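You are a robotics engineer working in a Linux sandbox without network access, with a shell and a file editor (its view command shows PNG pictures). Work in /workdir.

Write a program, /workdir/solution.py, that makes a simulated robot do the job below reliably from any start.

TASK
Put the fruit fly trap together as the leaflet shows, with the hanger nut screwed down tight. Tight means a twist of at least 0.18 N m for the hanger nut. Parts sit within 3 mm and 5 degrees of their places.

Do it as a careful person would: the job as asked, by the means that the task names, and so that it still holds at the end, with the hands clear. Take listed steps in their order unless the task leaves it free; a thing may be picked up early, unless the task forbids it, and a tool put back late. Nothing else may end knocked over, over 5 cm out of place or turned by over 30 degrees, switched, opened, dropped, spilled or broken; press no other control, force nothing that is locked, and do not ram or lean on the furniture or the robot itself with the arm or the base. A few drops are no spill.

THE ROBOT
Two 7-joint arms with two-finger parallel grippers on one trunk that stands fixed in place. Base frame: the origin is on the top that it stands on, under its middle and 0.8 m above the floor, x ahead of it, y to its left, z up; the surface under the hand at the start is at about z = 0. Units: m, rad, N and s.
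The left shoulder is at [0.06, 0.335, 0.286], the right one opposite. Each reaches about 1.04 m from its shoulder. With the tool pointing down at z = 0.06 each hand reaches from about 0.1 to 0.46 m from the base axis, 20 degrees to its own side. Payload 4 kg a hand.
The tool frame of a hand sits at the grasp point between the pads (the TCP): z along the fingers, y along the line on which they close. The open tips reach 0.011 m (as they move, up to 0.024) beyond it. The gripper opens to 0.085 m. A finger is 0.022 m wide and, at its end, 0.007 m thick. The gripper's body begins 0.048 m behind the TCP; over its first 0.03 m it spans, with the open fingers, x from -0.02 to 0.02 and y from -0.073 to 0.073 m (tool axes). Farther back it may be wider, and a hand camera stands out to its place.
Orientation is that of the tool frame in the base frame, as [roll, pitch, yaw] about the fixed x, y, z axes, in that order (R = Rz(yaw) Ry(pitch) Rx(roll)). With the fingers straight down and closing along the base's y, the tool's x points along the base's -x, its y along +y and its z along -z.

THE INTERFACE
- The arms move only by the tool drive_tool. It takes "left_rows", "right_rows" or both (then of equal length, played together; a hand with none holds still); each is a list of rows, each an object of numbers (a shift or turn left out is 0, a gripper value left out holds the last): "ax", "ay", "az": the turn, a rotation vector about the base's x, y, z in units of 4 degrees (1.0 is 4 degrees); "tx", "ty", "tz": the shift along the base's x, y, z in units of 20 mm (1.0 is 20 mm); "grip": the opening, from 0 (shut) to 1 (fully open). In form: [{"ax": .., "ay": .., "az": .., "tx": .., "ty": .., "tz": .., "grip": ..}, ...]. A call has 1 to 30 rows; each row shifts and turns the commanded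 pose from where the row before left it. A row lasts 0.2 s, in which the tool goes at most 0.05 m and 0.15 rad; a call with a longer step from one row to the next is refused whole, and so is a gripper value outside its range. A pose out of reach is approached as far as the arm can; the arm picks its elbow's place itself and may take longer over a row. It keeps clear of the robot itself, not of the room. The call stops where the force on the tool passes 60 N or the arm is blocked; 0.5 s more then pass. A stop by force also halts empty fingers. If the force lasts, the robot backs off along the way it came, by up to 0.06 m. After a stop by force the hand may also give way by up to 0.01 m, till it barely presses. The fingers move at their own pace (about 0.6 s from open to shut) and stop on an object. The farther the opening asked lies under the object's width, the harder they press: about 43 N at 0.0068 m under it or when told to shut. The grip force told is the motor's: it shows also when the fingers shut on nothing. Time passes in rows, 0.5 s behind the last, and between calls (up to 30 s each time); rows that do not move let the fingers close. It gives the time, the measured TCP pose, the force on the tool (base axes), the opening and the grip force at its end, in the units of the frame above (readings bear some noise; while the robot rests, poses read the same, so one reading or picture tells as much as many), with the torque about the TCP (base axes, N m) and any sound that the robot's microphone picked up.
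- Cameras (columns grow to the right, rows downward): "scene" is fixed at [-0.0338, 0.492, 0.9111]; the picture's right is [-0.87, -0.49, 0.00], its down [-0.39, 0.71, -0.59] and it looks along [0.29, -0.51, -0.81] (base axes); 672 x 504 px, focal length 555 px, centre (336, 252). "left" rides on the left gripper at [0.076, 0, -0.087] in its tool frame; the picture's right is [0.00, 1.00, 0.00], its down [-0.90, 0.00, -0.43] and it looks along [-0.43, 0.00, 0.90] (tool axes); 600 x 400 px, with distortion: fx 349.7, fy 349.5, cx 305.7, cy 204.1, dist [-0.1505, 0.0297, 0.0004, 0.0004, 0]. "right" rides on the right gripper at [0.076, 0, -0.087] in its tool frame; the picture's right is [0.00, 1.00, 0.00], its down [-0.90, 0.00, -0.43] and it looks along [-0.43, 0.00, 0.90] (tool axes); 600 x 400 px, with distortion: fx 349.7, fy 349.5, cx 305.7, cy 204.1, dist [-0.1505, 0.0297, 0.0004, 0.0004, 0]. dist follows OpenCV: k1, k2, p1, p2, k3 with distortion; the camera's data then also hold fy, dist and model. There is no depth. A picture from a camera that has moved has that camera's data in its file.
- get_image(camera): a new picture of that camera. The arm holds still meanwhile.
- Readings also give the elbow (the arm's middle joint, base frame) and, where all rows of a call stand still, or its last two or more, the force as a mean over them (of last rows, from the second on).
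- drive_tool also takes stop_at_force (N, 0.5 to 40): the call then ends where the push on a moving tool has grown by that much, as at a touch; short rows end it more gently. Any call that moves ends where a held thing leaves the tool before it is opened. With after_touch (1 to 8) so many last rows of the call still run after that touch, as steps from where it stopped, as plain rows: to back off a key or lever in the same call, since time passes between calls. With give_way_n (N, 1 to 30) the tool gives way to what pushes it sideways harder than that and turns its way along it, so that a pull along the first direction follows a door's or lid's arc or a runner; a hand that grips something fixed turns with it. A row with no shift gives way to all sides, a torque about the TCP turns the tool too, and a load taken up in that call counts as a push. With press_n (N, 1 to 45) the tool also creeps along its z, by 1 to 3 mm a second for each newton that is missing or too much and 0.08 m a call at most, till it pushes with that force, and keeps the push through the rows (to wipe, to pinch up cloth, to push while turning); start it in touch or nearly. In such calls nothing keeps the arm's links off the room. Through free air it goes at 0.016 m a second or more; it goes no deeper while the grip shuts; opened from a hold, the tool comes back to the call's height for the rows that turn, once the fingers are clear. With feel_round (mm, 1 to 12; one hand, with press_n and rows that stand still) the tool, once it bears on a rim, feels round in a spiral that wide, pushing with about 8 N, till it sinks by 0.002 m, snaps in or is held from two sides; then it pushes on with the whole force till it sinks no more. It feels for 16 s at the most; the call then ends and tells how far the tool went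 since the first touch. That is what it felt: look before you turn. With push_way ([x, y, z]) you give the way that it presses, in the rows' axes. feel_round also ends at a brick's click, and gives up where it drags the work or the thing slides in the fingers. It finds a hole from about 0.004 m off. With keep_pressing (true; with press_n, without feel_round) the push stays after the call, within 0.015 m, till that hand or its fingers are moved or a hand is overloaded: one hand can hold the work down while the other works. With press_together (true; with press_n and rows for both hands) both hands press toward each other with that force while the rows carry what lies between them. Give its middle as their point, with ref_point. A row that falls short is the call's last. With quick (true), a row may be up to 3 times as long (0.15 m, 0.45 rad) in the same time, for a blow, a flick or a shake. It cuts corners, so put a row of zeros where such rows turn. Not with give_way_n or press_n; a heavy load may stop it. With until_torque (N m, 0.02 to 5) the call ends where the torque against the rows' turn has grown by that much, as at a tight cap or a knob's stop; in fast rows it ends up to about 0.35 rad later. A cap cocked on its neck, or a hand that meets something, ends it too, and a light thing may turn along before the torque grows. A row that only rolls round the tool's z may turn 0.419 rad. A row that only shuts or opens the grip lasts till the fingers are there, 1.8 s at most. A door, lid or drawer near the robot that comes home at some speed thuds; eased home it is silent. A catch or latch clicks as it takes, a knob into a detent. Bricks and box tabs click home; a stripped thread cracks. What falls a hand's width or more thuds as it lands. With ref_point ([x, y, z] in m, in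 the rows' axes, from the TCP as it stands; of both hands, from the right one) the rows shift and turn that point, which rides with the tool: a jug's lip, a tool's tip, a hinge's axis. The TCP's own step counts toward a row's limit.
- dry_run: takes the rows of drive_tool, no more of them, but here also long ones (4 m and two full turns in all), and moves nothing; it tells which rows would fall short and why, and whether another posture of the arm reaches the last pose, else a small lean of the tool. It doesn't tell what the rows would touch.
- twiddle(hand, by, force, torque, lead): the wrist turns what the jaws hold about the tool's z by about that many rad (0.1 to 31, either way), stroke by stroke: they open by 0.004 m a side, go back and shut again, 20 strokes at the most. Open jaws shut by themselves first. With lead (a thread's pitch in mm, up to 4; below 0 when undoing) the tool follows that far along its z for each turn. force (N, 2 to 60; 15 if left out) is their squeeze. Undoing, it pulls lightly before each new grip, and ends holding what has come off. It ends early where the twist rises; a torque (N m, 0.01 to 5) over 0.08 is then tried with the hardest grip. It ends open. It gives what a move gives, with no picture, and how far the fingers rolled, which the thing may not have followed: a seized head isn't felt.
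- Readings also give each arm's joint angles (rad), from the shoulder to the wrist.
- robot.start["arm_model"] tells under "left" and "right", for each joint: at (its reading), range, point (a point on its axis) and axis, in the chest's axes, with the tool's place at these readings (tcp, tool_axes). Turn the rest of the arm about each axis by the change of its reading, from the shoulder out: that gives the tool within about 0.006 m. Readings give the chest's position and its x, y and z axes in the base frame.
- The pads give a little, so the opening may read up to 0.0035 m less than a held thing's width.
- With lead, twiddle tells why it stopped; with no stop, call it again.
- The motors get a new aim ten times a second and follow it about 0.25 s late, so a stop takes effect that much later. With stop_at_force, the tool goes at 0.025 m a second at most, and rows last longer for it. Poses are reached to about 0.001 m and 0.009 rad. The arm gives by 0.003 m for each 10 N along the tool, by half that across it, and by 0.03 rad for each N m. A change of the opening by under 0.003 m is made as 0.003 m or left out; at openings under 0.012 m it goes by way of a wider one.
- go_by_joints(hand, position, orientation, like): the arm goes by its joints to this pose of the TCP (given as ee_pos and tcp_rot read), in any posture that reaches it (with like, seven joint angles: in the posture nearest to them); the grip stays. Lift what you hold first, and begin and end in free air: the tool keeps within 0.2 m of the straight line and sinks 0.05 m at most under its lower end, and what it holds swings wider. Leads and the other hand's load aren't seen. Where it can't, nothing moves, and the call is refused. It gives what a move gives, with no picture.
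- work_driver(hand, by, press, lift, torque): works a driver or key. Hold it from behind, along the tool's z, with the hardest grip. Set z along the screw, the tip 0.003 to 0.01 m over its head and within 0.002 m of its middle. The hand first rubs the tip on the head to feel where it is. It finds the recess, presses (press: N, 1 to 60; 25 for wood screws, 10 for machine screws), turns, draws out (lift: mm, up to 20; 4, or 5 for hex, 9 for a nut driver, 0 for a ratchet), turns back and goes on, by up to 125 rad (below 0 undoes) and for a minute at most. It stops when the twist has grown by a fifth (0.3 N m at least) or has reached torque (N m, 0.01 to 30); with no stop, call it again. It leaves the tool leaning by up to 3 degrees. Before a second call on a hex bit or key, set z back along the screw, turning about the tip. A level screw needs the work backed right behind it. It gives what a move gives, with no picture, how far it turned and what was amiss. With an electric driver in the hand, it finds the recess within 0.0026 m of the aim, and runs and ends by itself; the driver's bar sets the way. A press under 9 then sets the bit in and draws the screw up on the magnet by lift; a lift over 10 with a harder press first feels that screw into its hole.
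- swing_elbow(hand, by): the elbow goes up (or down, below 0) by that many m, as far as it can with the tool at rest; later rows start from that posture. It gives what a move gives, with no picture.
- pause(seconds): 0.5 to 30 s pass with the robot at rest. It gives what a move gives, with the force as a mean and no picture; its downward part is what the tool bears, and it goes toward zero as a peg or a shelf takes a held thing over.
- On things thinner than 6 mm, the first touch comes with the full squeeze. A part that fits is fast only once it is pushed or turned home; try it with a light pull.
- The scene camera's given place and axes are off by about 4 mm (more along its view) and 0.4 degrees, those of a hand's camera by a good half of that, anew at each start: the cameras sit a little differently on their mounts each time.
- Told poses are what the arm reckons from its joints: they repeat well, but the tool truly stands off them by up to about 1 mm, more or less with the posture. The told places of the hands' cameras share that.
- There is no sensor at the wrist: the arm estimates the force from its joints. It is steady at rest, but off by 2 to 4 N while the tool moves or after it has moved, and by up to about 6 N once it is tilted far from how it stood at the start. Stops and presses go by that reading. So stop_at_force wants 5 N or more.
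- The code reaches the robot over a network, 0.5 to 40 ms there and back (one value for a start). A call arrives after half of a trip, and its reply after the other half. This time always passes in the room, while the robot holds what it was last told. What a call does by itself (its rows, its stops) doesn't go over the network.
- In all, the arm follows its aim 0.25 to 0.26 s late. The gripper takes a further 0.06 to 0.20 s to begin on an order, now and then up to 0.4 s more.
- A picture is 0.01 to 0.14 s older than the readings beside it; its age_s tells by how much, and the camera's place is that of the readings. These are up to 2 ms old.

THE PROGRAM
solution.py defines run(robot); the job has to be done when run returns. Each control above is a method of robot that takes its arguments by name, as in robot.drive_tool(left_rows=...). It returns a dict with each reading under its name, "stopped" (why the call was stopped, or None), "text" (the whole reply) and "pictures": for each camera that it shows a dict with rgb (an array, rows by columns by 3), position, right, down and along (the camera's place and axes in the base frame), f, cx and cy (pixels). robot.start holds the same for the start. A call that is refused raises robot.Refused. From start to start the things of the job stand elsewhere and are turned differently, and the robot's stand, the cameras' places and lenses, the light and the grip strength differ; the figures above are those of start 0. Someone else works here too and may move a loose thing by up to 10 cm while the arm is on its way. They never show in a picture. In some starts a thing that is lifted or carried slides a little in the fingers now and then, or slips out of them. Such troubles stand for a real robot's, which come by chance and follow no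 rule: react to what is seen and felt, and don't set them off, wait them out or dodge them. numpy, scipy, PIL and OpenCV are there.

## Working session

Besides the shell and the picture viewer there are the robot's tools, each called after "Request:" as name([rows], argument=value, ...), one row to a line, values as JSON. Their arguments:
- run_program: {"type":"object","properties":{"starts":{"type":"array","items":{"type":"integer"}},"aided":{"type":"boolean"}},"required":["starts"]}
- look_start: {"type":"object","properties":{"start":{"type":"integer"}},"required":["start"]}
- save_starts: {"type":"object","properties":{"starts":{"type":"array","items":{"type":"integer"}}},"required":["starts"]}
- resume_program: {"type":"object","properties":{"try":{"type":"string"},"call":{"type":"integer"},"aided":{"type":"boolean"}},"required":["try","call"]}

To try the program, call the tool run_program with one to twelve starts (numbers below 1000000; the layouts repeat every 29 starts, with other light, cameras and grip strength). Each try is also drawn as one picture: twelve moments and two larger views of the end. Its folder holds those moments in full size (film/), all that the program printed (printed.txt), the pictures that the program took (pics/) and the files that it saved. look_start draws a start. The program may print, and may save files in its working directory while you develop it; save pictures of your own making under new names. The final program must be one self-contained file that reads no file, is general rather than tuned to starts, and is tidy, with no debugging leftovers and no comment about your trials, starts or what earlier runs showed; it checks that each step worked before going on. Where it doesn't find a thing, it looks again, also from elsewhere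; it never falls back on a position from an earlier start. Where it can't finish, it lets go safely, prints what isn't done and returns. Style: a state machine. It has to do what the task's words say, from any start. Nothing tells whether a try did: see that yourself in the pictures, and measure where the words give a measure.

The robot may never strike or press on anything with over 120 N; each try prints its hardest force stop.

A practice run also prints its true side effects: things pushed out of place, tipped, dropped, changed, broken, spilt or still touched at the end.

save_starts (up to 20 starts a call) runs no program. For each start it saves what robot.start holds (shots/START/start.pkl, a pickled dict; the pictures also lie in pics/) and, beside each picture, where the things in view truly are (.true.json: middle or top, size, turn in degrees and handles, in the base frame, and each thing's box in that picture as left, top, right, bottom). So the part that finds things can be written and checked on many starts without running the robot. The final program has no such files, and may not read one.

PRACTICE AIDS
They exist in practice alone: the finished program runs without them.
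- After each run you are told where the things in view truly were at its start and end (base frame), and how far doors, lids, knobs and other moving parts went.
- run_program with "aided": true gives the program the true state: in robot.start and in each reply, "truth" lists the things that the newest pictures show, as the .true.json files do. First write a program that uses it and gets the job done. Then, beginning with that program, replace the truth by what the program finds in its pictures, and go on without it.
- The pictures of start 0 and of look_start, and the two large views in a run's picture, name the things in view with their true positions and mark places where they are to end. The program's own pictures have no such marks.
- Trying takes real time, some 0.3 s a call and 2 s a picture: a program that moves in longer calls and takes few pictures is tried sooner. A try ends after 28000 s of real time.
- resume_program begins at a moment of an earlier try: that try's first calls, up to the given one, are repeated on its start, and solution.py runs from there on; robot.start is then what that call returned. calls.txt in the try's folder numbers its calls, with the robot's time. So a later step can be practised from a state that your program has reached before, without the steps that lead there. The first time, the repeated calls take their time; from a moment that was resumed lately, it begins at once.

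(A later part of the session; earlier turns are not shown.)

Request:
run_program(starts=[22,5,18,17,13,30,33,35,38,39,41,52], aided=true)

```text
start 22: the program ran to its end; ended at 1492 s after 597 calls; force stops 0; side effects: none; picture: runs/032_start22/film.png
truly, at the start (base frame, m): strainer disc middle [0.235, -0.245, 0.027], turned -90.0 degrees; lure holder middle [0.244, -0.35, 0.025], turned -94.0 degrees; lure ring middle [0.151, -0.202, 0.031], turned 11.0 degrees; trap sleeve middle [0.2, 0.119, 0.049], turned -79.0 degrees; entry plate middle [0.235, -0.125, 0.031], turned -90.0 degrees; rain shield middle [0.245, 0.268, 0.033], turned -90.0 degrees; hanger nut middle [0.26, 0.365, 0.029], turned -21.0 degrees; sack top middle [0.654, -0.245, 0.332]; pouch top middle [0.469, -0.107, 0.127]; worm castings sack middle [0.593, -0.221, 0.106], turned -125.0 degrees; trap leaflet middle [0.433, 0.224, 0.167], turned -91.0 degrees; full water bottle middle [0.783, 0.08, 0.163], turned -87.0 degrees; mycorrhizae pouch middle [0.409, -0.072, 0.054], turned -121.0 degrees; trap leaflet stand middle [0.428, 0.225, 0.017], turned -90.0 degrees; part-used water bottle middle [0.802, -0.09, 0.163], turned -122.0 degrees; potting scoop middle [0.285, -0.47, 0.021], turned -28.0 degrees
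truly, at the end (base frame, m): strainer disc middle [0.237, 0.006, 0.043], turned 153.0 degrees; trap sleeve middle [0.237, 0.005, 0.079], turned -80.0 degrees; rain shield middle [0.237, 0.005, 0.143], turned 1.0 degrees; hanger nut middle [0.259, 0.363, 0.029], turned -111.0 degrees; grow bag rim middle [0.079, 0.586, 0.193]; open grow bag middle [0.079, 0.586, 0.077], turned -90.0 degrees; plant label middle [0.22, -0.615, 0.001], turned -75.0 degrees; ball of twine middle [0.24, -0.78, 0.035], turned -90.0 degrees; potting scoop middle [0.285, -0.47, 0.021], turned -28.0 degrees; dry leaf middle [0.246, 0.433, 0.001], turned -10.0 degrees
strainer disc, grasp: it is not between the fingers
strainer disc: in place
lure holder: in place
lure ring: in place
sleeve: in place
entry plate: in place
rain shield: in place
hanger nut, approach: it is not where it was seen
hanger nut, approach: it is not where it was seen
hanger nut, approach: it is not where it was seen
hanger nut, approach: it is not where it was seen
hanger nut, locate: the hanger nut is not to be seen
hanger nut, inspect: it is not on the trap
hanger nut, grasp: it is not between the fingers
hanger nut, approach: it is not where it was seen
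hanger nut, approach: it is not where it was seen
hanger nut, approach: it is not where it was seen
hanger nut, approach: it is not where it was seen
hanger nut, approach: it is not where it was seen
Not done: hanger nut.

start 5: the program ran to its end; ended at 1078 s after 489 calls; force stops 0; side effects: none; picture: runs/032_start5/film.png
truly, at the start (base frame, m): strainer disc middle [0.278, -0.132, 0.027], turned 94.0 degrees; lure holder middle [0.33, -0.238, 0.025], turned -90.0 degrees; lure ring middle [0.154, -0.194, 0.015], turned -82.0 degrees; trap sleeve middle [0.285, 0.233, 0.049], turned -90.0 degrees; entry plate middle [0.285, -0.025, 0.031], turned -90.0 degrees; rain shield middle [0.295, 0.368, 0.033], turned -90.0 degrees; hanger nut middle [0.268, 0.555, 0.014], turned -101.0 degrees; trap leaflet middle [0.483, 0.324, 0.167], turned -91.0 degrees; pouch top middle [0.519, -0.007, 0.127]; trap leaflet stand middle [0.478, 0.325, 0.017], turned -90.0 degrees; mycorrhizae pouch middle [0.459, 0.028, 0.054], turned -121.0 degrees; trap base middle [0.285, 0.105, 0.094], turned -90.0 degrees; sack top middle [0.704, -0.145, 0.332]; trap work board middle [0.285, 0.105, 0.008], turned -90.0 degrees; measuring spoon middle [0.51, 0.156, 0.004], turned -25.0 degrees; worm castings sack middle [0.643, -0.121, 0.106], turned -125.0 degrees
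truly, at the end (base frame, m): strainer disc middle [0.295, 0.104, 0.043], turned -61.0 degrees; lure holder middle [0.295, 0.104, 0.065], turned 105.0 degrees; trap sleeve middle [0.294, 0.104, 0.079], turned -92.0 degrees; rain shield middle [0.294, 0.104, 0.143], turned -82.0 degrees; hanger nut middle [0.294, 0.105, 0.18], turned -72.0 degrees; grow bag rim middle [0.129, 0.686, 0.193]; open grow bag middle [0.129, 0.686, 0.077], turned -90.0 degrees; small spray bottle middle [0.27, -0.835, 0.112], turned 110.0 degrees; plant label middle [0.27, -0.515, 0.001], turned -75.0 degrees
strainer disc, grasp: it is not between the fingers
strainer disc: in place
lure holder: in place
lure ring: in place
sleeve: in place
entry plate: in place
rain shield: in place
hanger nut, thread: the rod's tip is not under it
hanger nut: in place
The trap is together and the hanger nut is tight.

start 18: the program ran to its end; ended at 1545 s after 725 calls; force stops 0; side effects: none; picture: runs/032_start18/film.png
truly, at the start (base frame, m): strainer disc middle [0.235, -0.195, 0.027], turned -90.0 degrees; lure ring middle [0.221, -0.278, 0.031], turned 154.0 degrees; trap sleeve middle [0.16, 0.165, 0.049], turned 179.0 degrees; entry plate middle [0.235, -0.075, 0.031], turned -90.0 degrees; rain shield middle [0.245, 0.318, 0.033], turned -90.0 degrees; hanger nut middle [0.149, 0.413, 0.029], turned -152.0 degrees; sack top middle [0.654, -0.195, 0.332]; worm castings sack middle [0.593, -0.171, 0.106], turned -125.0 degrees; pouch top middle [0.469, -0.057, 0.127]; trap leaflet middle [0.433, 0.274, 0.167], turned -91.0 degrees; mycorrhizae pouch middle [0.409, -0.022, 0.054], turned -121.0 degrees; measuring spoon middle [0.46, 0.106, 0.004], turned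 -25.0 degrees; trap leaflet stand middle [0.428, 0.275, 0.017], turned -90.0 degrees; trap base middle [0.235, 0.055, 0.094], turned -90.0 degrees; part-used water bottle middle [0.802, -0.04, 0.163], turned -122.0 degrees; trap work board middle [0.235, 0.055, 0.008], turned -90.0 degrees
truly, at the end (base frame, m): strainer disc middle [0.238, 0.054, 0.043], turned 148.0 degrees; lure holder middle [0.238, 0.054, 0.065], turned -146.0 degrees; trap sleeve middle [0.238, 0.054, 0.079], turned -132.0 degrees; rain shield middle [0.238, 0.055, 0.143], turned -26.0 degrees; hanger nut middle [0.238, 0.054, 0.18], turned -47.0 degrees; grow bag rim middle [0.079, 0.636, 0.193]; open grow bag middle [0.079, 0.636, 0.077], turned -90.0 degrees; ball of twine middle [0.24, -0.73, 0.035], turned -90.0 degrees; plant label middle [0.22, -0.565, 0.001], turned -75.0 degrees; small spray bottle middle [0.22, -0.885, 0.112], turned 110.0 degrees; potting scoop middle [0.285, -0.42, 0.021], turned -28.0 degrees
strainer disc: in place
lure holder: in place
lure ring: in place
sleeve, thread: it meets no seat
sleeve: in place
entry plate: in place
rain shield: in place
hanger nut, approach: it is not where it was seen
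hanger nut, approach: it is not where it was seen
hanger nut, set_down: the right arm fell short of its goal
hanger nut, thread: its hole does not find the rod
hanger nut: in place
The trap is together and the hanger nut is tight.

start 17: the program ran to its end; ended at 1112 s after 498 calls; force stops 0; side effects: none; picture: runs/032_start17/film.png
truly, at the start (base frame, m): strainer disc middle [0.285, -0.195, 0.027], turned -90.0 degrees; lure holder middle [0.179, -0.23, 0.02], turned -56.0 degrees; lure ring middle [0.25, -0.269, 0.031], turned 78.0 degrees; trap sleeve middle [0.228, 0.167, 0.049], turned 87.0 degrees; entry plate middle [0.261, -0.07, 0.031], turned 169.0 degrees; rain shield middle [0.21, 0.314, 0.033], turned -166.0 degrees; hanger nut middle [0.34, 0.414, 0.029], turned 176.0 degrees; trap leaflet middle [0.483, 0.274, 0.167], turned -91.0 degrees; pouch top middle [0.519, -0.057, 0.127]; sack top middle [0.704, -0.195, 0.332]; worm castings sack middle [0.643, -0.171, 0.106], turned -125.0 degrees; mycorrhizae pouch middle [0.459, -0.022, 0.054], turned -121.0 degrees; trap leaflet stand middle [0.478, 0.275, 0.017], turned -90.0 degrees; potting scoop middle [0.335, -0.42, 0.021], turned -28.0 degrees; bottle cap middle [0.833, 0.13, 0.321], turned -87.0 degrees; trap base middle [0.285, 0.055, 0.094], turned -90.0 degrees
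truly, at the end (base frame, m): strainer disc middle [0.298, 0.05, 0.043], turned 117.0 degrees; lure holder middle [0.298, 0.05, 0.065], turned 158.0 degrees; trap sleeve middle [0.297, 0.051, 0.079], turned 68.0 degrees; rain shield middle [0.298, 0.051, 0.143], turned -152.0 degrees; hanger nut middle [0.298, 0.051, 0.18], turned 129.0 degrees; grow bag rim middle [0.129, 0.636, 0.193]; open grow bag middle [0.129, 0.636, 0.077], turned -90.0 degrees; plant label middle [0.27, -0.565, 0.001], turned -75.0 degrees; small spray bottle middle [0.27, -0.885, 0.112], turned 110.0 degrees
strainer disc: in place
lure holder, align: the left arm was stopped: stopped in row 7 (left hand): the held thing left the tool; the commanded pose is now the measured one
lure holder: in place
lure ring: in place
sleeve: in place
entry plate: in place
rain shield: in place
hanger nut: in place
The trap is together and the hanger nut is tight.

start 13: the program ran to its end; ended at 1014 s after 472 calls; force stops 0; side effects: none; picture: runs/032_start13/film.png
truly, at the start (base frame, m): strainer disc middle [0.285, -0.245, 0.027], turned -90.0 degrees; lure holder middle [0.194, -0.251, 0.025], turned 0.0 degrees; lure ring middle [0.203, -0.307, 0.031], turned -148.0 degrees; trap sleeve middle [0.232, 0.132, 0.049], turned 130.0 degrees; entry plate middle [0.285, -0.125, 0.031], turned -90.0 degrees; rain shield middle [0.295, 0.268, 0.033], turned -90.0 degrees; hanger nut middle [0.306, 0.364, 0.029], turned 14.0 degrees; trap leaflet middle [0.483, 0.224, 0.167], turned -91.0 degrees; trap leaflet stand middle [0.478, 0.225, 0.017], turned -90.0 degrees; pouch top middle [0.519, -0.107, 0.127]; sack top middle [0.704, -0.245, 0.332]; mycorrhizae pouch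 middle [0.459, -0.072, 0.054], turned -121.0 degrees; trap base middle [0.285, 0.005, 0.094], turned -90.0 degrees; trap work board middle [0.285, 0.005, 0.008], turned -90.0 degrees; worm castings sack middle [0.643, -0.221, 0.106], turned -125.0 degrees; potting scoop middle [0.335, -0.47, 0.021], turned -28.0 degrees
truly, at the end (base frame, m): strainer disc middle [0.288, 0.004, 0.043], turned 149.0 degrees; trap sleeve middle [0.288, 0.004, 0.079], turned 123.0 degrees; rain shield middle [0.288, 0.004, 0.143], turned -95.0 degrees; hanger nut middle [0.288, 0.004, 0.18], turned 133.0 degrees; grow bag rim middle [0.129, 0.586, 0.193]; open grow bag middle [0.129, 0.586, 0.077], turned -90.0 degrees; plant label middle [0.27, -0.615, 0.001], turned -75.0 degrees; ball of twine middle [0.29, -0.78, 0.035], turned -90.0 degrees
strainer disc: in place
lure holder: in place
lure ring, grasp: it is not between the fingers
lure ring: in place
sleeve: in place
entry plate: in place
rain shield: in place
hanger nut: in place
The trap is together and the hanger nut is tight.

start 30: the program ran to its end; ended at 1569 s after 731 calls; force stops 0; side effects: none; picture: runs/032_start30/film.png
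truly, at the start (base frame, m): strainer disc middle [0.231, -0.203, 0.027], turned 24.0 degrees; lure holder middle [0.33, -0.288, 0.025], turned -90.0 degrees; trap sleeve middle [0.285, 0.183, 0.049], turned -90.0 degrees; entry plate middle [0.285, -0.075, 0.031], turned -90.0 degrees; rain shield middle [0.295, 0.318, 0.033], turned -90.0 degrees; hanger nut middle [0.321, 0.469, 0.019], turned 77.0 degrees; pouch top middle [0.519, -0.057, 0.127]; trap leaflet middle [0.483, 0.274, 0.167], turned -91.0 degrees; sack top middle [0.704, -0.195, 0.332]; mycorrhizae pouch middle [0.459, -0.022, 0.054], turned -121.0 degrees; worm castings sack middle [0.643, -0.171, 0.106], turned -125.0 degrees; trap leaflet stand middle [0.478, 0.275, 0.017], turned -90.0 degrees; measuring spoon middle [0.51, 0.106, 0.004], turned -25.0 degrees; trap base middle [0.285, 0.055, 0.094], turned -90.0 degrees; trap work board middle [0.285, 0.055, 0.008], turned -90.0 degrees; potting scoop middle [0.335, -0.42, 0.021], turned -28.0 degrees
truly, at the end (base frame, m): strainer disc middle [0.289, 0.05, 0.043], turned -121.0 degrees; lure holder middle [0.29, 0.05, 0.065], turned -76.0 degrees; trap sleeve middle [0.29, 0.051, 0.079], turned 47.0 degrees; rain shield middle [0.29, 0.049, 0.143], turned -51.0 degrees; hanger nut middle [0.29, 0.05, 0.18], turned 31.0 degrees; grow bag rim middle [0.129, 0.636, 0.193]; open grow bag middle [0.129, 0.636, 0.077], turned -90.0 degrees; ball of twine middle [0.29, -0.73, 0.035], turned -90.0 degrees; plant label middle [0.27, -0.565, 0.001], turned -75.0 degrees; small spray bottle middle [0.27, -0.885, 0.112], turned 110.0 degrees
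strainer disc, grasp: it is not between the fingers
strainer disc: in place
lure holder: in place
lure ring: in place
sleeve: in place
entry plate: in place
rain shield: in place
hanger nut: in place
The trap is together and the hanger nut is tight.

start 33: the program ran to its end; ended at 1598 s after 704 calls; force stops 0; side effects: none; picture: runs/032_start33/film.png
truly, at the start (base frame, m): strainer disc middle [0.183, -0.215, 0.025], turned 78.0 degrees; lure holder middle [0.33, -0.288, 0.025], turned -90.0 degrees; lure ring middle [0.272, -0.278, 0.031], turned 149.0 degrees; trap sleeve middle [0.242, 0.173, 0.049], turned -164.0 degrees; entry plate middle [0.285, -0.075, 0.031], turned -90.0 degrees; rain shield middle [0.308, 0.309, 0.033], turned 95.0 degrees; hanger nut middle [0.34, 0.411, 0.029], turned 73.0 degrees; sack top middle [0.704, -0.195, 0.332]; trap leaflet middle [0.483, 0.274, 0.167], turned -91.0 degrees; pouch top middle [0.519, -0.057, 0.127]; worm castings sack middle [0.643, -0.171, 0.106], turned -125.0 degrees; trap base middle [0.285, 0.055, 0.094], turned -90.0 degrees; mycorrhizae pouch middle [0.459, -0.022, 0.054], turned -121.0 degrees; trap work board middle [0.285, 0.055, 0.008], turned -90.0 degrees; potting scoop middle [0.335, -0.42, 0.021], turned -28.0 degrees; trap leaflet stand middle [0.478, 0.275, 0.017], turned -90.0 degrees
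truly, at the end (base frame, m): strainer disc middle [0.294, 0.05, 0.043], turned -81.0 degrees; trap sleeve middle [0.295, 0.051, 0.079], turned 162.0 degrees; rain shield middle [0.294, 0.052, 0.143], turned 89.0 degrees; hanger nut middle [0.295, 0.051, 0.18], turned 117.0 degrees; grow bag rim middle [0.129, 0.636, 0.193]; open grow bag middle [0.129, 0.636, 0.077], turned -90.0 degrees; plant label middle [0.27, -0.565, 0.001], turned -75.0 degrees; small spray bottle middle [0.27, -0.885, 0.112], turned 110.0 degrees
strainer disc: in place
lure holder: in place
lure ring: in place
sleeve: in place
entry plate: in place
rain shield, align: the right arm fell short of its goal
rain shield: in place
hanger nut, approach: it is not where it was seen
hanger nut: in place
The trap is together and the hanger nut is tight.

start 35: the program ran to its end; ended at 1028 s after 452 calls; force stops 0; side effects: none; picture: runs/032_start35/film.png
truly, at the start (base frame, m): strainer disc middle [0.235, -0.245, 0.027], turned -90.0 degrees; lure holder middle [0.28, -0.338, 0.025], turned -90.0 degrees; lure ring middle [0.157, -0.319, 0.031], turned 25.0 degrees; trap sleeve middle [0.254, 0.147, 0.049], turned -2.0 degrees; entry plate middle [0.235, -0.125, 0.031], turned -90.0 degrees; rain shield middle [0.245, 0.268, 0.033], turned -90.0 degrees; sack top middle [0.654, -0.245, 0.332]; trap leaflet middle [0.433, 0.224, 0.167], turned -91.0 degrees; pouch top middle [0.469, -0.107, 0.127]; bottle cap middle [0.783, 0.08, 0.321], turned -87.0 degrees; worm castings sack middle [0.593, -0.221, 0.106], turned -125.0 degrees; potting scoop middle [0.285, -0.47, 0.021], turned -28.0 degrees; mycorrhizae pouch middle [0.409, -0.072, 0.054], turned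 -121.0 degrees; trap leaflet stand middle [0.428, 0.225, 0.017], turned -90.0 degrees; bottle cap middle [0.802, -0.09, 0.321], turned -122.0 degrees; measuring jug middle [0.45, -0.66, 0.073], turned -130.0 degrees
truly, at the end (base frame, m): lure holder middle [0.235, 0.005, 0.065], turned -30.0 degrees; lure ring middle [0.234, 0.006, 0.074], turned -7.0 degrees; trap sleeve middle [0.235, 0.005, 0.079], turned -2.0 degrees; entry plate middle [0.235, -0.125, 0.031], turned -90.0 degrees; rain shield middle [0.245, 0.268, 0.033], turned -90.0 degrees; hanger nut middle [0.285, 0.38, 0.029], turned -169.0 degrees; trap leaflet middle [0.433, 0.224, 0.167], turned -91.0 degrees; trap base middle [0.235, 0.005, 0.094], turned -90.0 degrees; trap work board middle [0.235, 0.005, 0.008], turned -90.0 degrees; trap leaflet stand middle [0.428, 0.225, 0.017], turned -90.0 degrees; grow bag rim middle [0.079, 0.586, 0.193]; plant label middle [0.22, -0.615, 0.001], turned -75.0 degrees; ball of twine middle [0.24, -0.78, 0.035], turned -90.0 degrees; potting scoop middle [0.285, -0.47, 0.021], turned -28.0 degrees; open grow bag middle [0.079, 0.586, 0.077], turned -90.0 degrees
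strainer disc: in place
lure holder: in place
lure ring: in place
sleeve, inspect: it sits 4.0 mm and 5 degrees off its seat
sleeve, inspect: it is not on the trap
sleeve, approach: it is not where it was seen
sleeve, approach: it is not where it was seen
sleeve, approach: the left arm fell short of its goal
sleeve, locate: the left arm was stopped: stopped (left hand): the arm was blocked (arm near the robot's body); the commanded pose is now the measured one
sleeve, inspect: the left arm was stopped: stopped (left hand): the arm was blocked (arm near the robot's body); the commanded pose is now the measured one
sleeve, locate: the left arm was stopped: stopped (left hand): the arm was blocked (arm near the robot's body); the commanded pose is now the measured one
sleeve, inspect: the left arm was stopped: stopped (left hand): the arm was blocked (arm near the robot's body); the commanded pose is now the measured one
sleeve, locate: the left arm was stopped: stopped (left hand): the arm was blocked (arm near the robot's body); the commanded pose is now the measured one
sleeve, inspect: the left arm was stopped: stopped in row 1 (left hand): the arm was blocked (arm near the robot's body); the commanded pose is now the measured one
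sleeve, locate: the left arm was stopped: stopped (left hand): the arm was blocked (arm near the robot's body); the commanded pose is now the measured one
The hand stays where it is: the left arm was stopped: stopped (left hand): the arm was blocked (arm near the robot's body); the commanded pose is now the measured one
Not done: sleeve, entry plate, rain shield, hanger nut.

start 38: the program ran to its end; ended at 1346 s after 694 calls; force stops 0; side effects: none; picture: runs/032_start38/film.png
truly, at the start (base frame, m): strainer disc middle [0.285, -0.195, 0.027], turned -90.0 degrees; lure holder middle [0.267, -0.283, 0.025], turned -170.0 degrees; lure ring middle [0.191, -0.245, 0.031], turned -162.0 degrees; trap sleeve middle [0.285, 0.183, 0.049], turned -90.0 degrees; entry plate middle [0.285, -0.075, 0.031], turned -90.0 degrees; rain shield middle [0.295, 0.318, 0.033], turned -90.0 degrees; hanger nut middle [0.285, 0.405, 0.029], turned -81.0 degrees; sack top middle [0.704, -0.195, 0.332]; trap leaflet middle [0.483, 0.274, 0.167], turned -91.0 degrees; pouch top middle [0.519, -0.057, 0.127]; worm castings sack middle [0.643, -0.171, 0.106], turned -125.0 degrees; trap leaflet stand middle [0.478, 0.275, 0.017], turned -90.0 degrees; mycorrhizae pouch middle [0.459, -0.022, 0.054], turned -121.0 degrees; potting scoop middle [0.335, -0.42, 0.021], turned -28.0 degrees; trap base middle [0.285, 0.055, 0.094], turned -90.0 degrees; trap work board middle [0.285, 0.055, 0.008], turned -90.0 degrees
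truly, at the end (base frame, m): strainer disc middle [0.295, 0.051, 0.043], turned 132.0 degrees; lure holder middle [0.296, 0.05, 0.065], turned 93.0 degrees; trap sleeve middle [0.296, 0.051, 0.079], turned -99.0 degrees; rain shield middle [0.295, 0.051, 0.143], turned -99.0 degrees; hanger nut middle [0.295, 0.051, 0.18], turned -74.0 degrees; grow bag rim middle [0.129, 0.636, 0.193]; open grow bag middle [0.129, 0.636, 0.077], turned -90.0 degrees; plant label middle [0.27, -0.565, 0.001], turned -75.0 degrees; small spray bottle middle [0.27, -0.885, 0.112], turned 110.0 degrees
strainer disc, grasp: it is not between the fingers
strainer disc: in place
lure holder: in place
lure ring: in place
sleeve: in place
entry plate, align: the right arm fell short of its goal
entry plate: in place
rain shield, align: the right arm fell short of its goal
rain shield: in place
hanger nut, thread: its hole does not find the rod
hanger nut, thread: its hole does not find the rod
hanger nut: in place
The trap is together and the hanger nut is tight.

start 39: the program ran to its end; ended at 1829 s after 844 calls; force stops 0; side effects: none; picture: runs/032_start39/film.png
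truly, at the start (base frame, m): strainer disc middle [0.285, -0.145, 0.027], turned -90.0 degrees; lure holder middle [0.307, -0.231, 0.025], turned -49.0 degrees; lure ring middle [0.199, -0.172, 0.031], turned -20.0 degrees; trap sleeve middle [0.253, 0.229, 0.049], turned -30.0 degrees; entry plate middle [0.266, -0.022, 0.031], turned 12.0 degrees; rain shield middle [0.295, 0.368, 0.033], turned -90.0 degrees; hanger nut middle [0.22, 0.488, 0.029], turned 138.0 degrees; pouch top middle [0.519, -0.007, 0.127]; trap leaflet middle [0.483, 0.324, 0.167], turned -91.0 degrees; sack top middle [0.704, -0.145, 0.332]; mycorrhizae pouch middle [0.459, 0.028, 0.054], turned -121.0 degrees; trap leaflet stand middle [0.478, 0.325, 0.017], turned -90.0 degrees; worm castings sack middle [0.643, -0.121, 0.106], turned -125.0 degrees; trap base middle [0.285, 0.105, 0.094], turned -90.0 degrees; measuring spoon middle [0.51, 0.156, 0.004], turned -25.0 degrees; trap work board middle [0.285, 0.105, 0.008], turned -90.0 degrees
truly, at the end (base frame, m): strainer disc middle [0.298, 0.103, 0.043], turned -86.0 degrees; lure holder middle [0.298, 0.103, 0.065], turned 147.0 degrees; trap sleeve middle [0.298, 0.103, 0.079], turned -57.0 degrees; rain shield middle [0.297, 0.103, 0.143], turned -80.0 degrees; hanger nut middle [0.297, 0.103, 0.18], turned 36.0 degrees; grow bag rim middle [0.129, 0.686, 0.193]; open grow bag middle [0.129, 0.686, 0.077], turned -90.0 degrees; small spray bottle middle [0.27, -0.835, 0.112], turned 110.0 degrees; plant label middle [0.27, -0.515, 0.001], turned -75.0 degrees
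strainer disc: in place
lure holder: in place
lure ring, grasp: it is not between the fingers
lure ring: in place
sleeve: in place
entry plate, align: the right arm fell short of its goal
entry plate: in place
rain shield, set_down: the left arm fell short of its goal
rain shield, set_down: the left arm fell short of its goal
rain shield, set_down: the left arm fell short of its goal
rain shield, set_down: the left arm fell short of its goal
rain shield, set_down: the left arm fell short of its goal
rain shield, set_down: the left arm fell short of its goal
rain shield, set_down: the left arm fell short of its goal
rain shield: in place
hanger nut, approach: it is not where it was seen
hanger nut, approach: neither hand has room to take it
hanger nut, locate: the hanger nut is not to be seen
hanger nut, inspect: it is not on the trap
hanger nut, approach: neither hand has room to take it
hanger nut, approach: it is not where it was seen
hanger nut: in place
The trap is together and the hanger nut is tight.

start 41: the program ran to its end; ended at 1332 s after 616 calls; force stops 0; side effects: none; picture: runs/032_start41/film.png
truly, at the start (base frame, m): strainer disc middle [0.242, -0.195, 0.027], turned 46.0 degrees; lure holder middle [0.33, -0.288, 0.025], turned -90.0 degrees; lure ring middle [0.157, -0.331, 0.015], turned -84.0 degrees; trap sleeve middle [0.274, 0.172, 0.049], turned -179.0 degrees; entry plate middle [0.285, -0.075, 0.031], turned -90.0 degrees; rain shield middle [0.219, 0.303, 0.033], turned 89.0 degrees; hanger nut middle [0.284, 0.467, 0.014], turned 100.0 degrees; trap leaflet middle [0.483, 0.274, 0.167], turned -91.0 degrees; pouch top middle [0.519, -0.057, 0.127]; sack top middle [0.704, -0.195, 0.332]; trap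 leaflet stand middle [0.478, 0.275, 0.017], turned -90.0 degrees; mycorrhizae pouch middle [0.459, -0.022, 0.054], turned -121.0 degrees; worm castings sack middle [0.643, -0.171, 0.106], turned -125.0 degrees; trap base middle [0.285, 0.055, 0.094], turned -90.0 degrees; measuring spoon middle [0.51, 0.106, 0.004], turned -25.0 degrees; trap work board middle [0.285, 0.055, 0.008], turned -90.0 degrees
truly, at the end (base frame, m): strainer disc middle [0.286, 0.066, 0.043], turned 68.0 degrees; lure holder middle [0.286, 0.067, 0.065], turned -74.0 degrees; lure ring middle [0.286, 0.067, 0.074], turned -61.0 degrees; trap sleeve middle [0.284, 0.066, 0.079], turned 154.0 degrees; entry plate middle [0.284, 0.066, 0.123], turned -43.0 degrees; rain shield middle [0.284, 0.066, 0.143], turned 55.0 degrees; hanger nut middle [0.285, 0.067, 0.18], turned -85.0 degrees; grow bag rim middle [0.129, 0.636, 0.193]; open grow bag middle [0.129, 0.636, 0.077], turned -90.0 degrees; ball of twine middle [0.29, -0.73, 0.035], turned -90.0 degrees; plant label middle [0.27, -0.565, 0.001], turned -75.0 degrees; small spray bottle middle [0.27, -0.885, 0.112], turned 110.0 degrees
strainer disc: in place
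lure holder: in place
lure ring: in place
sleeve: in place
entry plate, grasp: it is not between the fingers
entry plate: in place
rain shield, align: the right arm fell short of its goal
rain shield: in place
hanger nut: in place
The trap is together and the hanger nut is tight.

start 52: the program ran to its end; ended at 1516 s after 747 calls; force stops 0; side effects: none; picture: runs/032_start52/film.png
truly, at the start (base frame, m): strainer disc middle [0.285, -0.195, 0.027], turned -90.0 degrees; lure holder middle [0.33, -0.288, 0.025], turned -90.0 degrees; lure ring middle [0.273, -0.271, 0.031], turned -43.0 degrees; trap sleeve middle [0.266, 0.171, 0.049], turned 97.0 degrees; entry plate middle [0.285, -0.075, 0.031], turned -90.0 degrees; rain shield middle [0.295, 0.318, 0.033], turned -90.0 degrees; hanger nut middle [0.22, 0.43, 0.029], turned 62.0 degrees; trap leaflet middle [0.483, 0.274, 0.167], turned -91.0 degrees; sack top middle [0.704, -0.195, 0.332]; pouch top middle [0.519, -0.057, 0.127]; trap leaflet stand middle [0.478, 0.275, 0.017], turned -90.0 degrees; mycorrhizae pouch middle [0.459, -0.022, 0.054], turned -121.0 degrees; trap base middle [0.285, 0.055, 0.094], turned -90.0 degrees; worm castings sack middle [0.643, -0.171, 0.106], turned -125.0 degrees; trap work board middle [0.285, 0.055, 0.008], turned -90.0 degrees; potting scoop middle [0.335, -0.42, 0.021], turned -28.0 degrees
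truly, at the end (base frame, m): strainer disc middle [0.293, 0.048, 0.043], turned -165.0 degrees; trap sleeve middle [0.294, 0.048, 0.079], turned 91.0 degrees; rain shield middle [0.294, 0.049, 0.143], turned -106.0 degrees; hanger nut middle [0.294, 0.048, 0.18], turned -85.0 degrees; grow bag rim middle [0.129, 0.636, 0.193]; open grow bag middle [0.129, 0.636, 0.077], turned -90.0 degrees; ball of twine middle [0.29, -0.73, 0.035], turned -90.0 degrees; plant label middle [0.27, -0.565, 0.001], turned -75.0 degrees; small spray bottle middle [0.27, -0.885, 0.112], turned 110.0 degrees
strainer disc, grasp: the fingers met something on the way down
strainer disc: in place
lure holder: in place
lure ring: in place
sleeve, thread: it meets no seat
sleeve: in place
entry plate, align: the right arm fell short of its goal
entry plate: in place
rain shield, align: the right arm fell short of its goal
rain shield: in place
hanger nut, approach: it is not where it was seen
hanger nut, set_down: the left arm was stopped: stopped (left hand): the held thing left the tool; the commanded pose is now the measured one
hanger nut, thread: its hole does not find the rod
hanger nut: in place
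The trap is together and the hanger nut is tight.
```

```bash
cd /workdir; grep -E "search .*hanger|STATE .*hanger|PRINT hanger" runs/032_start22/log.txt | cut -c1-150 | head -60
```

```text
[ 54   113]   search [6, 7] hanger nut sup 0.53 [331.3, 385.3, 9.6] t112 ERR [71.3, 20.3, -19.4] tilt 112/90
[ 54   113]   search [12, 13] hanger nut sup 0.45 [254.9, -366.0, 28.9] t90 ERR [-5.1, -731.0, -0.1] tilt 90/90
[221   455]   search [48, 49] hanger nut sup 0.67 [259.2, 365.8, 29.0] t90 ERR [-0.8, 0.8, 0.0] tilt 90/90
[300   618]   search [64, 65] hanger nut sup 0.69 [259.5, 362.5, 28.9] t90 ERR [0.5, -0.5, -0.1] tilt 90/90
[331   686] STATE approach hanger nut left 37 cost 0.5 cpu 99 real 1088 board [235.4, 7.4]
[340   712]   search [72, 73] hanger nut sup 0.41 [254.4, 370.8, 33.4] t0 ERR [-4.6, 7.8, 4.4] tilt 0/90
[347   740]   search [74, 75] hanger nut sup 0.41 [332.6, 321.7, 13.8] t90 ERR [73.6, -41.3, -15.2] tilt 90/90
[347   740] PRINT hanger nut, approach: it is not where it was seen
[347   740] STATE recover hanger nut left  cost 1.4 cpu 113 real 1156 board 
[348   747] STATE locate hanger nut left  cost 1.4 cpu 113 real 1161 board 
[351   750]   search [76] hanger nut sup 0.63 [330.9, 386.5, 11.6] t112 ERR [71.9, 23.5, -17.4] tilt 112/90
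[351   750] STATE approach hanger nut left  cost 0.2 cpu 116 real 1168 board [235.4, 7.4]
[358   768]   search [77, 78] hanger nut sup 0.48 [334.6, 302.6, 13.8] t90 ERR [75.6, -60.4, -15.2] tilt 90/90
[358   768] PRINT hanger nut, approach: it is not where it was seen
[358   768] STATE recover hanger nut left  cost 0.3 cpu 121 real 1195 board 
[359   772] STATE locate hanger nut left  cost 0.3 cpu 121 real 1198 board 
[362   785]   search [79] hanger nut sup 0.45 [312.4, 264.6, 24.4] t119 ERR [53.4, -98.4, -4.6] tilt 119/90
[365   792]   search [79, 80] hanger nut sup 0.49 [329.2, 256.6, 25.6] t126 ERR [70.2, -106.4, -3.4] tilt 126/90
[368   800]   search [80, 81] hanger nut sup 0.53 [333.8, 282.7, 13.8] t90 ERR [74.8, -80.3, -15.2] tilt 90/90
[368   800] STATE approach hanger nut left  cost 0.6 cpu 134 real 1244 board [235.4, 7.4]
[374   824]   search [82, 83] hanger nut sup 0.43 [333.7, 309.4, 13.9] t90 ERR [74.7, -53.6, -15.1] tilt 90/90
[374   824] PRINT hanger nut, approach: it is not where it was seen
[374   824] STATE recover hanger nut left  cost 0.3 cpu 141 real 1278 board 
[375   830] STATE locate hanger nut left  cost 0.3 cpu 141 real 1283 board 
[378   835]   search [84] hanger nut sup 0.53 [241.2, 371.3, 28.9] t90 ERR [-17.8, 8.3, -0.1] tilt 90/90
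[378   835] STATE approach hanger nut left  cost 0.4 cpu 145 real 1294 board [235.4, 7.4]
[387   863]   search [85, 86] hanger nut sup 0.43 [333.3, 334.1, 13.9] t90 ERR [74.3, -28.9, -15.1] tilt 90/90
[395   890]   search [87, 88] hanger nut sup 0.36 [187.5, 451.0, 13.9] t90 ERR [-71.5, 88.0, -15.1] tilt 90/90
[395   890] PRINT hanger nut, approach: it is not where it was seen
[395   890] STATE recover hanger nut left  cost 1.8 cpu 157 real 1364 board 
[396   894] STATE locate hanger nut left  cost 1.8 cpu 157 real 1366 board 
[399   898]   search [89] hanger nut sup 0.43 [331.4, 138.1, 13.8] t90 ERR [72.4, -224.9, -15.2] tilt 90/90
[402   906]   search [89, 90] hanger nut sup 0.40 [280.3, 462.6, 13.9] t90 ERR [21.3, 99.6, -15.1] tilt 90/90
[405   915]   search [90, 91] hanger nut sup 0.52 [194.2, 388.4, 13.8] t90 ERR [-64.8, 25.4, -15.2] tilt 90/90
[408   926]   search [91, 92] hanger nut sup 0.42 [335.3, 243.5, 13.8] t90 ERR [76.3, -119.5, -15.2] tilt 90/90
[411   937]   search [92, 93] hanger nut sup 0.42 [119.6, 57.6, 13.8] t90 ERR [-139.4, -305.4, -15.2] tilt 90/90
[418   960]   search [94] hanger nut sup 0.45 [311.4, -76.2, 28.8] t90 ERR [52.4, -439.2, -0.2] tilt 90/90
[424   976]   search [95, 96] hanger nut sup 0.26 [223.6, -314.8, 28.8] t90 ERR [-35.4, -677.8, -0.2] tilt 90/90
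[427   986]   search [96, 97] hanger nut sup 0.32 [150.6, -50.9, 28.9] t90 ERR [-108.4, -413.9, -0.1] tilt 90/90
[427   986] PRINT hanger nut, locate: the hanger nut is not to be seen
[427   986] STATE recover hanger nut right  cost 0.3 cpu 196 real 1495 board 
[429   990] STATE inspect hanger nut right  cost 0.3 cpu 196 real 1498 board 
[434   996] PRINT hanger nut, inspect: it is not on the trap
[434   996] STATE recover hanger nut right  cost 0.3 cpu 198 real 1505 board 
[435   998] STATE approach hanger nut right  cost 0.3 cpu 198 real 1507 board [235.4, 7.4]
[435   998] STATE locate hanger nut right  cost 0.3 cpu 198 real 1507 board 
[438  1001]   search [100] hanger nut sup 0.59 [258.0, 362.3, 28.8] t90 ERR [-1.0, -0.7, -0.2] tilt 90/90
[438  1001] STATE approach hanger nut right  cost 0.2 cpu 201 real 1513 board [235.4, 7.4]
[447  1021]   search [101, 102] hanger nut sup 0.44 [257.4, 363.3, 28.8] t90 ERR [-1.6, 0.3, -0.2] tilt 90/90
[447  1021] STATE grasp hanger nut right 90 cost 8.5 cpu 210 real 1543 board 
[452  1036] PRINT hanger nut, grasp: it is not between the fingers
[452  1036] STATE recover hanger nut right 90 cost 8.5 cpu 210 real 1554 board 
[456  1041] STATE approach hanger nut right 90 cost 8.5 cpu 210 real 1559 board [235.4, 7.4]
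[469  1075]   search [104, 105] hanger nut sup 0.45 [333.4, 301.8, 13.9] t90 ERR [74.4, -61.2, -15.1] tilt 90/90
[476  1103]   search [106, 107] hanger nut sup 0.42 [332.6, 313.3, 13.8] t90 ERR [73.6, -49.7, -15.2] tilt 90/90
[476  1103] PRINT hanger nut, approach: it is not where it was seen
[476  1103] STATE recover hanger nut left  cost 4.5 cpu 224 real 1630 board 
[477  1110] STATE locate hanger nut left  cost 4.5 cpu 224 real 1634 board 
[481  1119]   search [108] hanger nut sup 0.45 [335.0, 222.9, 13.8] t90 ERR [76.0, -140.1, -15.2] tilt 90/90
[484  1125]   search [108, 109] hanger nut sup 0.50 [334.0, 239.5, 13.9] t90 ERR [75.0, -123.5, -15.1] tilt 90/90
```

```bash
cd /workdir; awk '/STATE thread sleeve/{f=1} f' runs/032_start35/log.txt | grep -v "find_trap" | grep -vE "measure_held|on_the_rod.*sup 0.4" | cut -c1-165 | head -75
```

```text
[278   613] STATE thread sleeve right 22 cost 0.2 cpu 91 real 914 board 
[279   616]    go_by r   [217.6, -34.9, 264.6] h150 F [-1.4, -1.7, -0.8] Tz 0.07 op 0.0052 
[281   617]   fit in_the_hand [57] sleeve sup 0.48 [234.3, 5.2, 191.6] d [-0.3, -0.3, 0.5] t0.4 ERR [-0.8, 1.0, -0.4] tilt 0/1 
[281   617]   fit in_the_hand [57] sleeve sup 0.41 [236.8, 4.6, 190.9] d [-2.2, 1.7, 0.0] t2.5 ERR [0.4, 1.0, -1.2] tilt 3/1 
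[281   617]   fit in_the_hand [57] sleeve sup 0.36 [230.9, 7.2, 190.5] d [0.7, -0.8, -1.1] t3.4 ERR [-2.5, 2.0, -1.5] tilt 3/1 
[281   617]   fit in_the_hand [57] sleeve sup 0.29 [242.8, 0.9, 191.3] d [-0.7, 0.6, 0.4] t6.8 ERR [4.2, -1.3, -0.9] tilt 7/1 
[281   617]   fit in_the_hand [57] sleeve sup 0.30 [226.2, 9.9, 193.0] d [0.4, -0.7, 0.4] t7.4 ERR [-5.0, 3.7, 0.7] tilt 7/1 
[281   617]   fit in_the_hand [57] sleeve sup 0.25 [250.0, -3.5, 192.6] d [0.9, -0.6, 1.1] t13.5 ERR [8.0, -3.6, -0.3] tilt 14/1 
[281   617]   fit in_the_hand [57] sleeve sup 0.23 [220.4, 12.7, 195.0] d [-0.1, -1.0, 0.7] t13.3 ERR [-7.8, 5.0, 2.1] tilt 13/1 
[281   617]   fit in_the_hand [57] sleeve sup 0.48 [234.3, 5.1, 191.6] d [-0.6, -0.1, -0.4] t0.4 ERR [-0.7, 0.9, -0.4] tilt 0/1 
[281   617]   fit in_the_hand [57] sleeve sup 0.44 [233.9, 5.3, 187.8] d [0.5, -0.7, -0.0] t0.2 ERR [-1.1, 1.4, -4.2] tilt 0/1 
[281   617]   fit in_the_hand [57] sleeve sup 0.44 [233.9, 5.2, 187.9] d [-0.1, -0.6, 0.2] t0.2 ERR [-1.1, 1.4, -4.1] tilt 0/1 
[281   617]   fit in_the_hand [57] sleeve sup 0.43 [234.0, 5.6, 187.7] d [0.7, -0.7, 0.7] t0.1 ERR [-1.1, 1.6, -4.3] tilt 0/1 
[281   617]   fit in_the_hand [57] sleeve sup 0.41 [236.7, 4.5, 191.0] d [-1.7, 1.3, -1.2] t2.4 ERR [0.3, 0.9, -1.0] tilt 2/1 
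[281   617]   fit in_the_hand [57] sleeve sup 0.43 [233.8, 5.6, 191.5] d [-0.7, 0.1, 1.0] t3.1 ERR [-2.8, 2.5, -0.6] tilt 3/1 
[281   617]   fit in_the_hand [57] sleeve sup 0.40 [233.9, 5.6, 186.0] d [-0.5, 0.0, 0.6] t2.7 ERR [-2.5, 2.3, -6.0] tilt 3/1 
[281   617]   fit in_the_hand [57] sleeve sup 0.38 [234.1, 6.5, 184.1] d [-1.0, 1.3, 1.4] t2.6 ERR [-2.4, 2.9, -7.9] tilt 3/1 
[281   617]   fit in_the_hand [57] sleeve sup 0.35 [232.7, 6.1, 191.5] d [0.4, -0.6, -0.3] t3.3 ERR [-0.6, 1.2, -0.6] tilt 3/1 
[281   617]   fit in_the_hand [57] sleeve sup 0.38 [234.3, 5.0, 191.5] d [-0.0, -0.7, 0.5] t3.1 ERR [1.0, 0.2, -0.5] tilt 3/1 
[281   617]   fit in_the_hand [57] sleeve sup 0.40 [230.9, 7.3, 187.5] d [0.7, -0.7, 0.8] t3.1 ERR [-2.5, 2.3, -4.5] tilt 3/1 
[281   617]   fit in_the_hand [57] sleeve sup 0.39 [230.8, 7.5, 187.5] d [0.9, -0.8, 0.4] t3.3 ERR [-2.6, 2.4, -4.5] tilt 3/1 
[281   617]   fit in_the_hand [57] sleeve sup 0.36 [242.1, 1.3, 193.2] d [0.2, 0.2, 0.5] t8.3 ERR [2.7, -0.4, 0.9] tilt 8/1 
[281   617]   fit in_the_hand [57] sleeve sup 0.35 [241.8, 1.6, 193.1] d [0.2, 0.2, 1.2] t7.9 ERR [2.6, -0.3, 0.7] tilt 8/1 
[281   617]   fit in_the_hand [57] sleeve sup 0.36 [241.7, 1.7, 193.0] d [0.4, 0.0, 0.7] t7.7 ERR [2.6, -0.3, 0.7] tilt 8/1 
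[281   617]   fit in_the_hand [57] sleeve sup 0.29 [246.6, -1.2, 182.7] d [0.2, 0.1, 0.5] t8.4 ERR [7.1, -2.9, -9.6] tilt 8/1 
[281   617]   fit in_the_hand [57] sleeve sup 0.32 [226.8, 9.7, 193.3] d [-0.2, -0.1, 0.0] t7.9 ERR [-4.2, 3.3, 0.9] tilt 8/1 
[281   617]   fit in_the_hand [57] sleeve sup 0.34 [228.0, 9.0, 190.3] d [0.7, -0.6, -0.4] t7.4 ERR [-3.3, 2.7, -2.0] tilt 7/1 
[281   617]   fit in_the_hand [57] sleeve sup 0.31 [228.5, 9.1, 190.4] d [0.5, -0.2, -0.1] t7.7 ERR [-2.7, 2.7, -2.0] tilt 8/1 
[281   617]   fit in_the_hand [57] sleeve sup 0.35 [226.7, 9.6, 185.8] d [1.0, -1.1, 0.4] t7.1 ERR [-4.7, 3.5, -6.5] tilt 7/1 
[281   617]   fit in_the_hand [57] sleeve sup 0.34 [246.6, -1.1, 195.8] d [0.6, 0.1, 0.5] t13.7 ERR [4.7, -1.0, 2.8] tilt 14/1 
[281   617]   fit in_the_hand [57] sleeve sup 0.35 [246.7, -0.6, 195.4] d [0.7, 0.5, -0.2] t13.6 ERR [4.8, -0.7, 2.4] tilt 14/1 
[281   617]   fit in_the_hand [57] sleeve sup 0.30 [247.0, -1.4, 192.3] d [0.7, -0.1, 0.6] t14.0 ERR [4.9, -1.3, -0.7] tilt 14/1 
[281   617]   fit in_the_hand [57] sleeve sup 0.26 [247.7, -2.0, 184.0] d [0.3, 0.0, 0.3] t13.3 ERR [6.0, -1.9, -8.9] tilt 13/1 
[281   617]   fit in_the_hand [57] sleeve sup 0.29 [224.0, 11.3, 196.8] d [0.7, -0.7, 0.2] t12.3 ERR [-4.8, 3.7, 4.1] tilt 12/1 
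[281   617]   fit in_the_hand [57] sleeve sup 0.30 [223.5, 11.9, 189.7] d [0.5, -0.3, 0.3] t12.7 ERR [-5.1, 4.0, -3.1] tilt 13/1 
[281   617]   fit in_the_hand [57] sleeve sup 0.29 [226.0, 10.1, 192.4] d [0.2, -0.6, 0.5] t13.1 ERR [-2.4, 2.2, -0.4] tilt 13/1 
[281   617]   fit in_the_hand [57] sleeve sup 0.30 [223.5, 11.9, 189.7] d [0.5, -0.3, 1.4] t12.8 ERR [-5.0, 4.0, -3.1] tilt 13/1 
[283   623]    drive r {'stop_at_force': 6}  [218.0, -34.9, 225.8] h150 F [-1.0, 0.0, 0.1] Tz 0.12 op 0.0052 
[285   629]    drive r {'stop_at_force': 6}  [217.5, -34.4, 125.5] h150 F [-2.1, -0.7, 1.2] Tz -0.03 op 0.0048 
[286   630]    drive r {'stop_at_force': 6}  [218.2, -34.3, 123.2] h150 F [-2.2, -0.7, 3.0] Tz 0.18 op 0.0048 stopped in row 4 (right hand): the force on the tool ch
[287   632]    drive r {'stop_at_force': 6}  [218.6, -34.6, 123.0] h150 F [-1.4, -0.3, 2.2] Tz 0.01 op 0.0048 stopped in row 3 (right hand): the force on the tool ch
[290   634]    drive r {'stop_at_force': 6}  [219.9, -35.1, 127.1] h150 F [-0.5, 0.2, 0.7] Tz 0.22 op 0.0048 
[291   636]    drive r {'stop_at_force': 6}  [219.7, -35.5, 121.6] h150 F [-1.0, -0.3, 1.9] Tz -0.08 op 0.0048 stopped in row 5 (right hand): the force on the tool c
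[292   637]    drive r {'stop_at_force': 6}  [219.9, -35.6, 121.4] h150 F [-1.6, -1.1, 0.5] Tz 0.07 op 0.0048 stopped in row 3 (right hand): the force on the tool ch
[293   638]    drive r  grip [219.2, -34.6, 121.5] h150 F [-1.5, -0.8, -0.3] Tz -0.01 op 0.022 
[293   638] STATE inspect sleeve right 22 cost 0.2 cpu 91 real 959 board 
[298   644]   fit on_the_rod [58, 59] sleeve sup 0.56 [231.8, 6.7, 48.1] d [2.7, 1.6, 0.1] t4.8 ERR [-1.0, -0.0, 0.0] tilt 5/4 
[298   644]   fit on_the_rod [58, 59] sleeve sup 0.57 [231.9, 6.8, 48.0] d [1.4, -1.6, 0.0] t4.7 ERR [-1.0, 0.0, -0.1] tilt 5/4 
[298   644] PRINT sleeve, inspect: it sits 4.0 mm and 5 degrees off its seat
[298   644] STATE recover sleeve right 22 cost 0.2 cpu 95 real 971 board 
[300   648]    drive r  grip [328.1, 108.1, 264.5] h150 F [-0.8, 0.7, 0.0] Tz 0.1 op 0.022 
[300   648] STATE approach sleeve right 22 cost 0.2 cpu 95 real 974 board [234.1, 8.0]
[301   651]    go_by r   [287.7, 16.4, 265.1] h140 F [-1.1, 0.8, 0.0] Tz 0.19 op 0.022 
[303   654]    drive r {'stop_at_force': 12}  [287.5, 16.7, 219.8] h140 F [-1.2, 0.9, 1.0] Tz 0.11 op 0.022 
[304   656]    drive r  grip [287.6, 16.7, 219.9] h140 F [-1.1, 0.8, 1.0] Tz 0.12 op 0.0852 
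[308   658]   search [60, 61] rain shield sup 0.68 [243.8, 268.3, 32.5] t0 ERR [-1.2, 0.3, -0.5] tilt 0/0
[308   658] STATE grasp sleeve right 22 cost 0.2 cpu 96 real 986 board 
[309   660]    drive r  grip [238.1, 16.3, 239.7] h140 F [-0.8, 0.4, -1.3] Tz 0.11 op 0.0216 
[311   664]    drive r {'stop_at_force': 6}  [287.4, 16.3, 169.4] h140 F [-2.0, -0.6, 2.1] Tz 0.06 op 0.0216 
[312   667]    drive r {'stop_at_force': 6}  [268.8, 33.4, 119.8] h140 F [2.3, 1.0, 0.3] Tz 0.37 op 0.0216 
[313   667]   fit grasp [62] sleeve sup 0.57 [232.1, 6.9, 48.1] d [0.3, 0.1, 0.1] t4.6 ERR [-0.9, 0.0, -0.0] tilt 5/4 
[314   668]    drive r  grip [268.8, 33.3, 119.7] h140 F [2.5, 1.1, 0.4] Tz 0.4 op 0.0048 
[314   668] STATE align sleeve right 22 cost 0.2 cpu 96 real 996 board 
[319   674]   fit in_the_hand [64] sleeve sup 0.53 [129.5, -140.8, 194.4] d [-0.4, -0.9, 1.6] t1.3 ERR [-1.4, -0.1, 0.4] tilt 1/1 
[319   674]   fit in_the_hand [64] sleeve sup 0.28 [133.7, -143.1, 192.3] d [-0.1, 0.2, -0.2] t4.2 ERR [1.0, -1.3, -1.7] tilt 4/1 
[319   674]   fit in_the_hand [64] sleeve sup 0.33 [128.1, -138.1, 194.8] d [2.0, -1.3, 1.5] t2.0 ERR [-1.9, 1.3, 0.8] tilt 2/1 
[319   674]   fit in_the_hand [64] sleeve sup 0.28 [136.8, -146.1, 192.8] d [-0.8, 0.4, 0.2] t8.7 ERR [1.9, -2.8, -1.6] tilt 9/1 
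[319   674]   fit in_the_hand [64] sleeve sup 0.21 [122.7, -133.3, 194.3] d [0.5, 0.2, 0.0] t8.0 ERR [-4.6, 3.6, -0.0] tilt 8/1 
[319   674]   fit in_the_hand [64] sleeve sup 0.19 [141.1, -149.9, 193.5] d [-1.4, 0.7, 0.2] t12.4 ERR [4.7, -5.1, -1.2] tilt 12/1 
[319   674]   fit in_the_hand [64] sleeve sup 0.19 [117.9, -129.9, 195.4] d [0.3, -0.4, -0.5] t12.5 ERR [-7.5, 5.3, 0.6] tilt 12/1 
[319   674]   fit in_the_hand [64] sleeve sup 0.54 [129.5, -140.8, 194.6] d [-0.2, -1.0, -0.7] t1.4 ERR [-1.3, 0.0, 0.6] tilt 1/1 
[319   674]   fit in_the_hand [64] sleeve sup 0.55 [129.5, -140.8, 194.6] d [-0.2, -0.9, -0.8] t1.4 ERR [-1.3, 0.0, 0.6] tilt 1/1 
[319   674]   fit in_the_hand [64] sleeve sup 0.36 [129.8, -140.4, 191.0] d [-1.1, 0.4, -0.1] t1.4 ERR [-0.4, -0.8, -3.0] tilt 1/1 
[319   674]   fit in_the_hand [64] sleeve sup 0.35 [129.7, -140.5, 190.8] d [0.1, -0.8, 2.6] t0.6 ERR [-1.4, -0.1, -3.2] tilt 1/1 
[319   674]   fit in_the_hand [64] sleeve sup 0.43 [131.3, -142.0, 194.1] d [-1.2, 0.2, -0.3] t3.0 ERR [-0.9, -0.7, 0.0] tilt 3/1 
```

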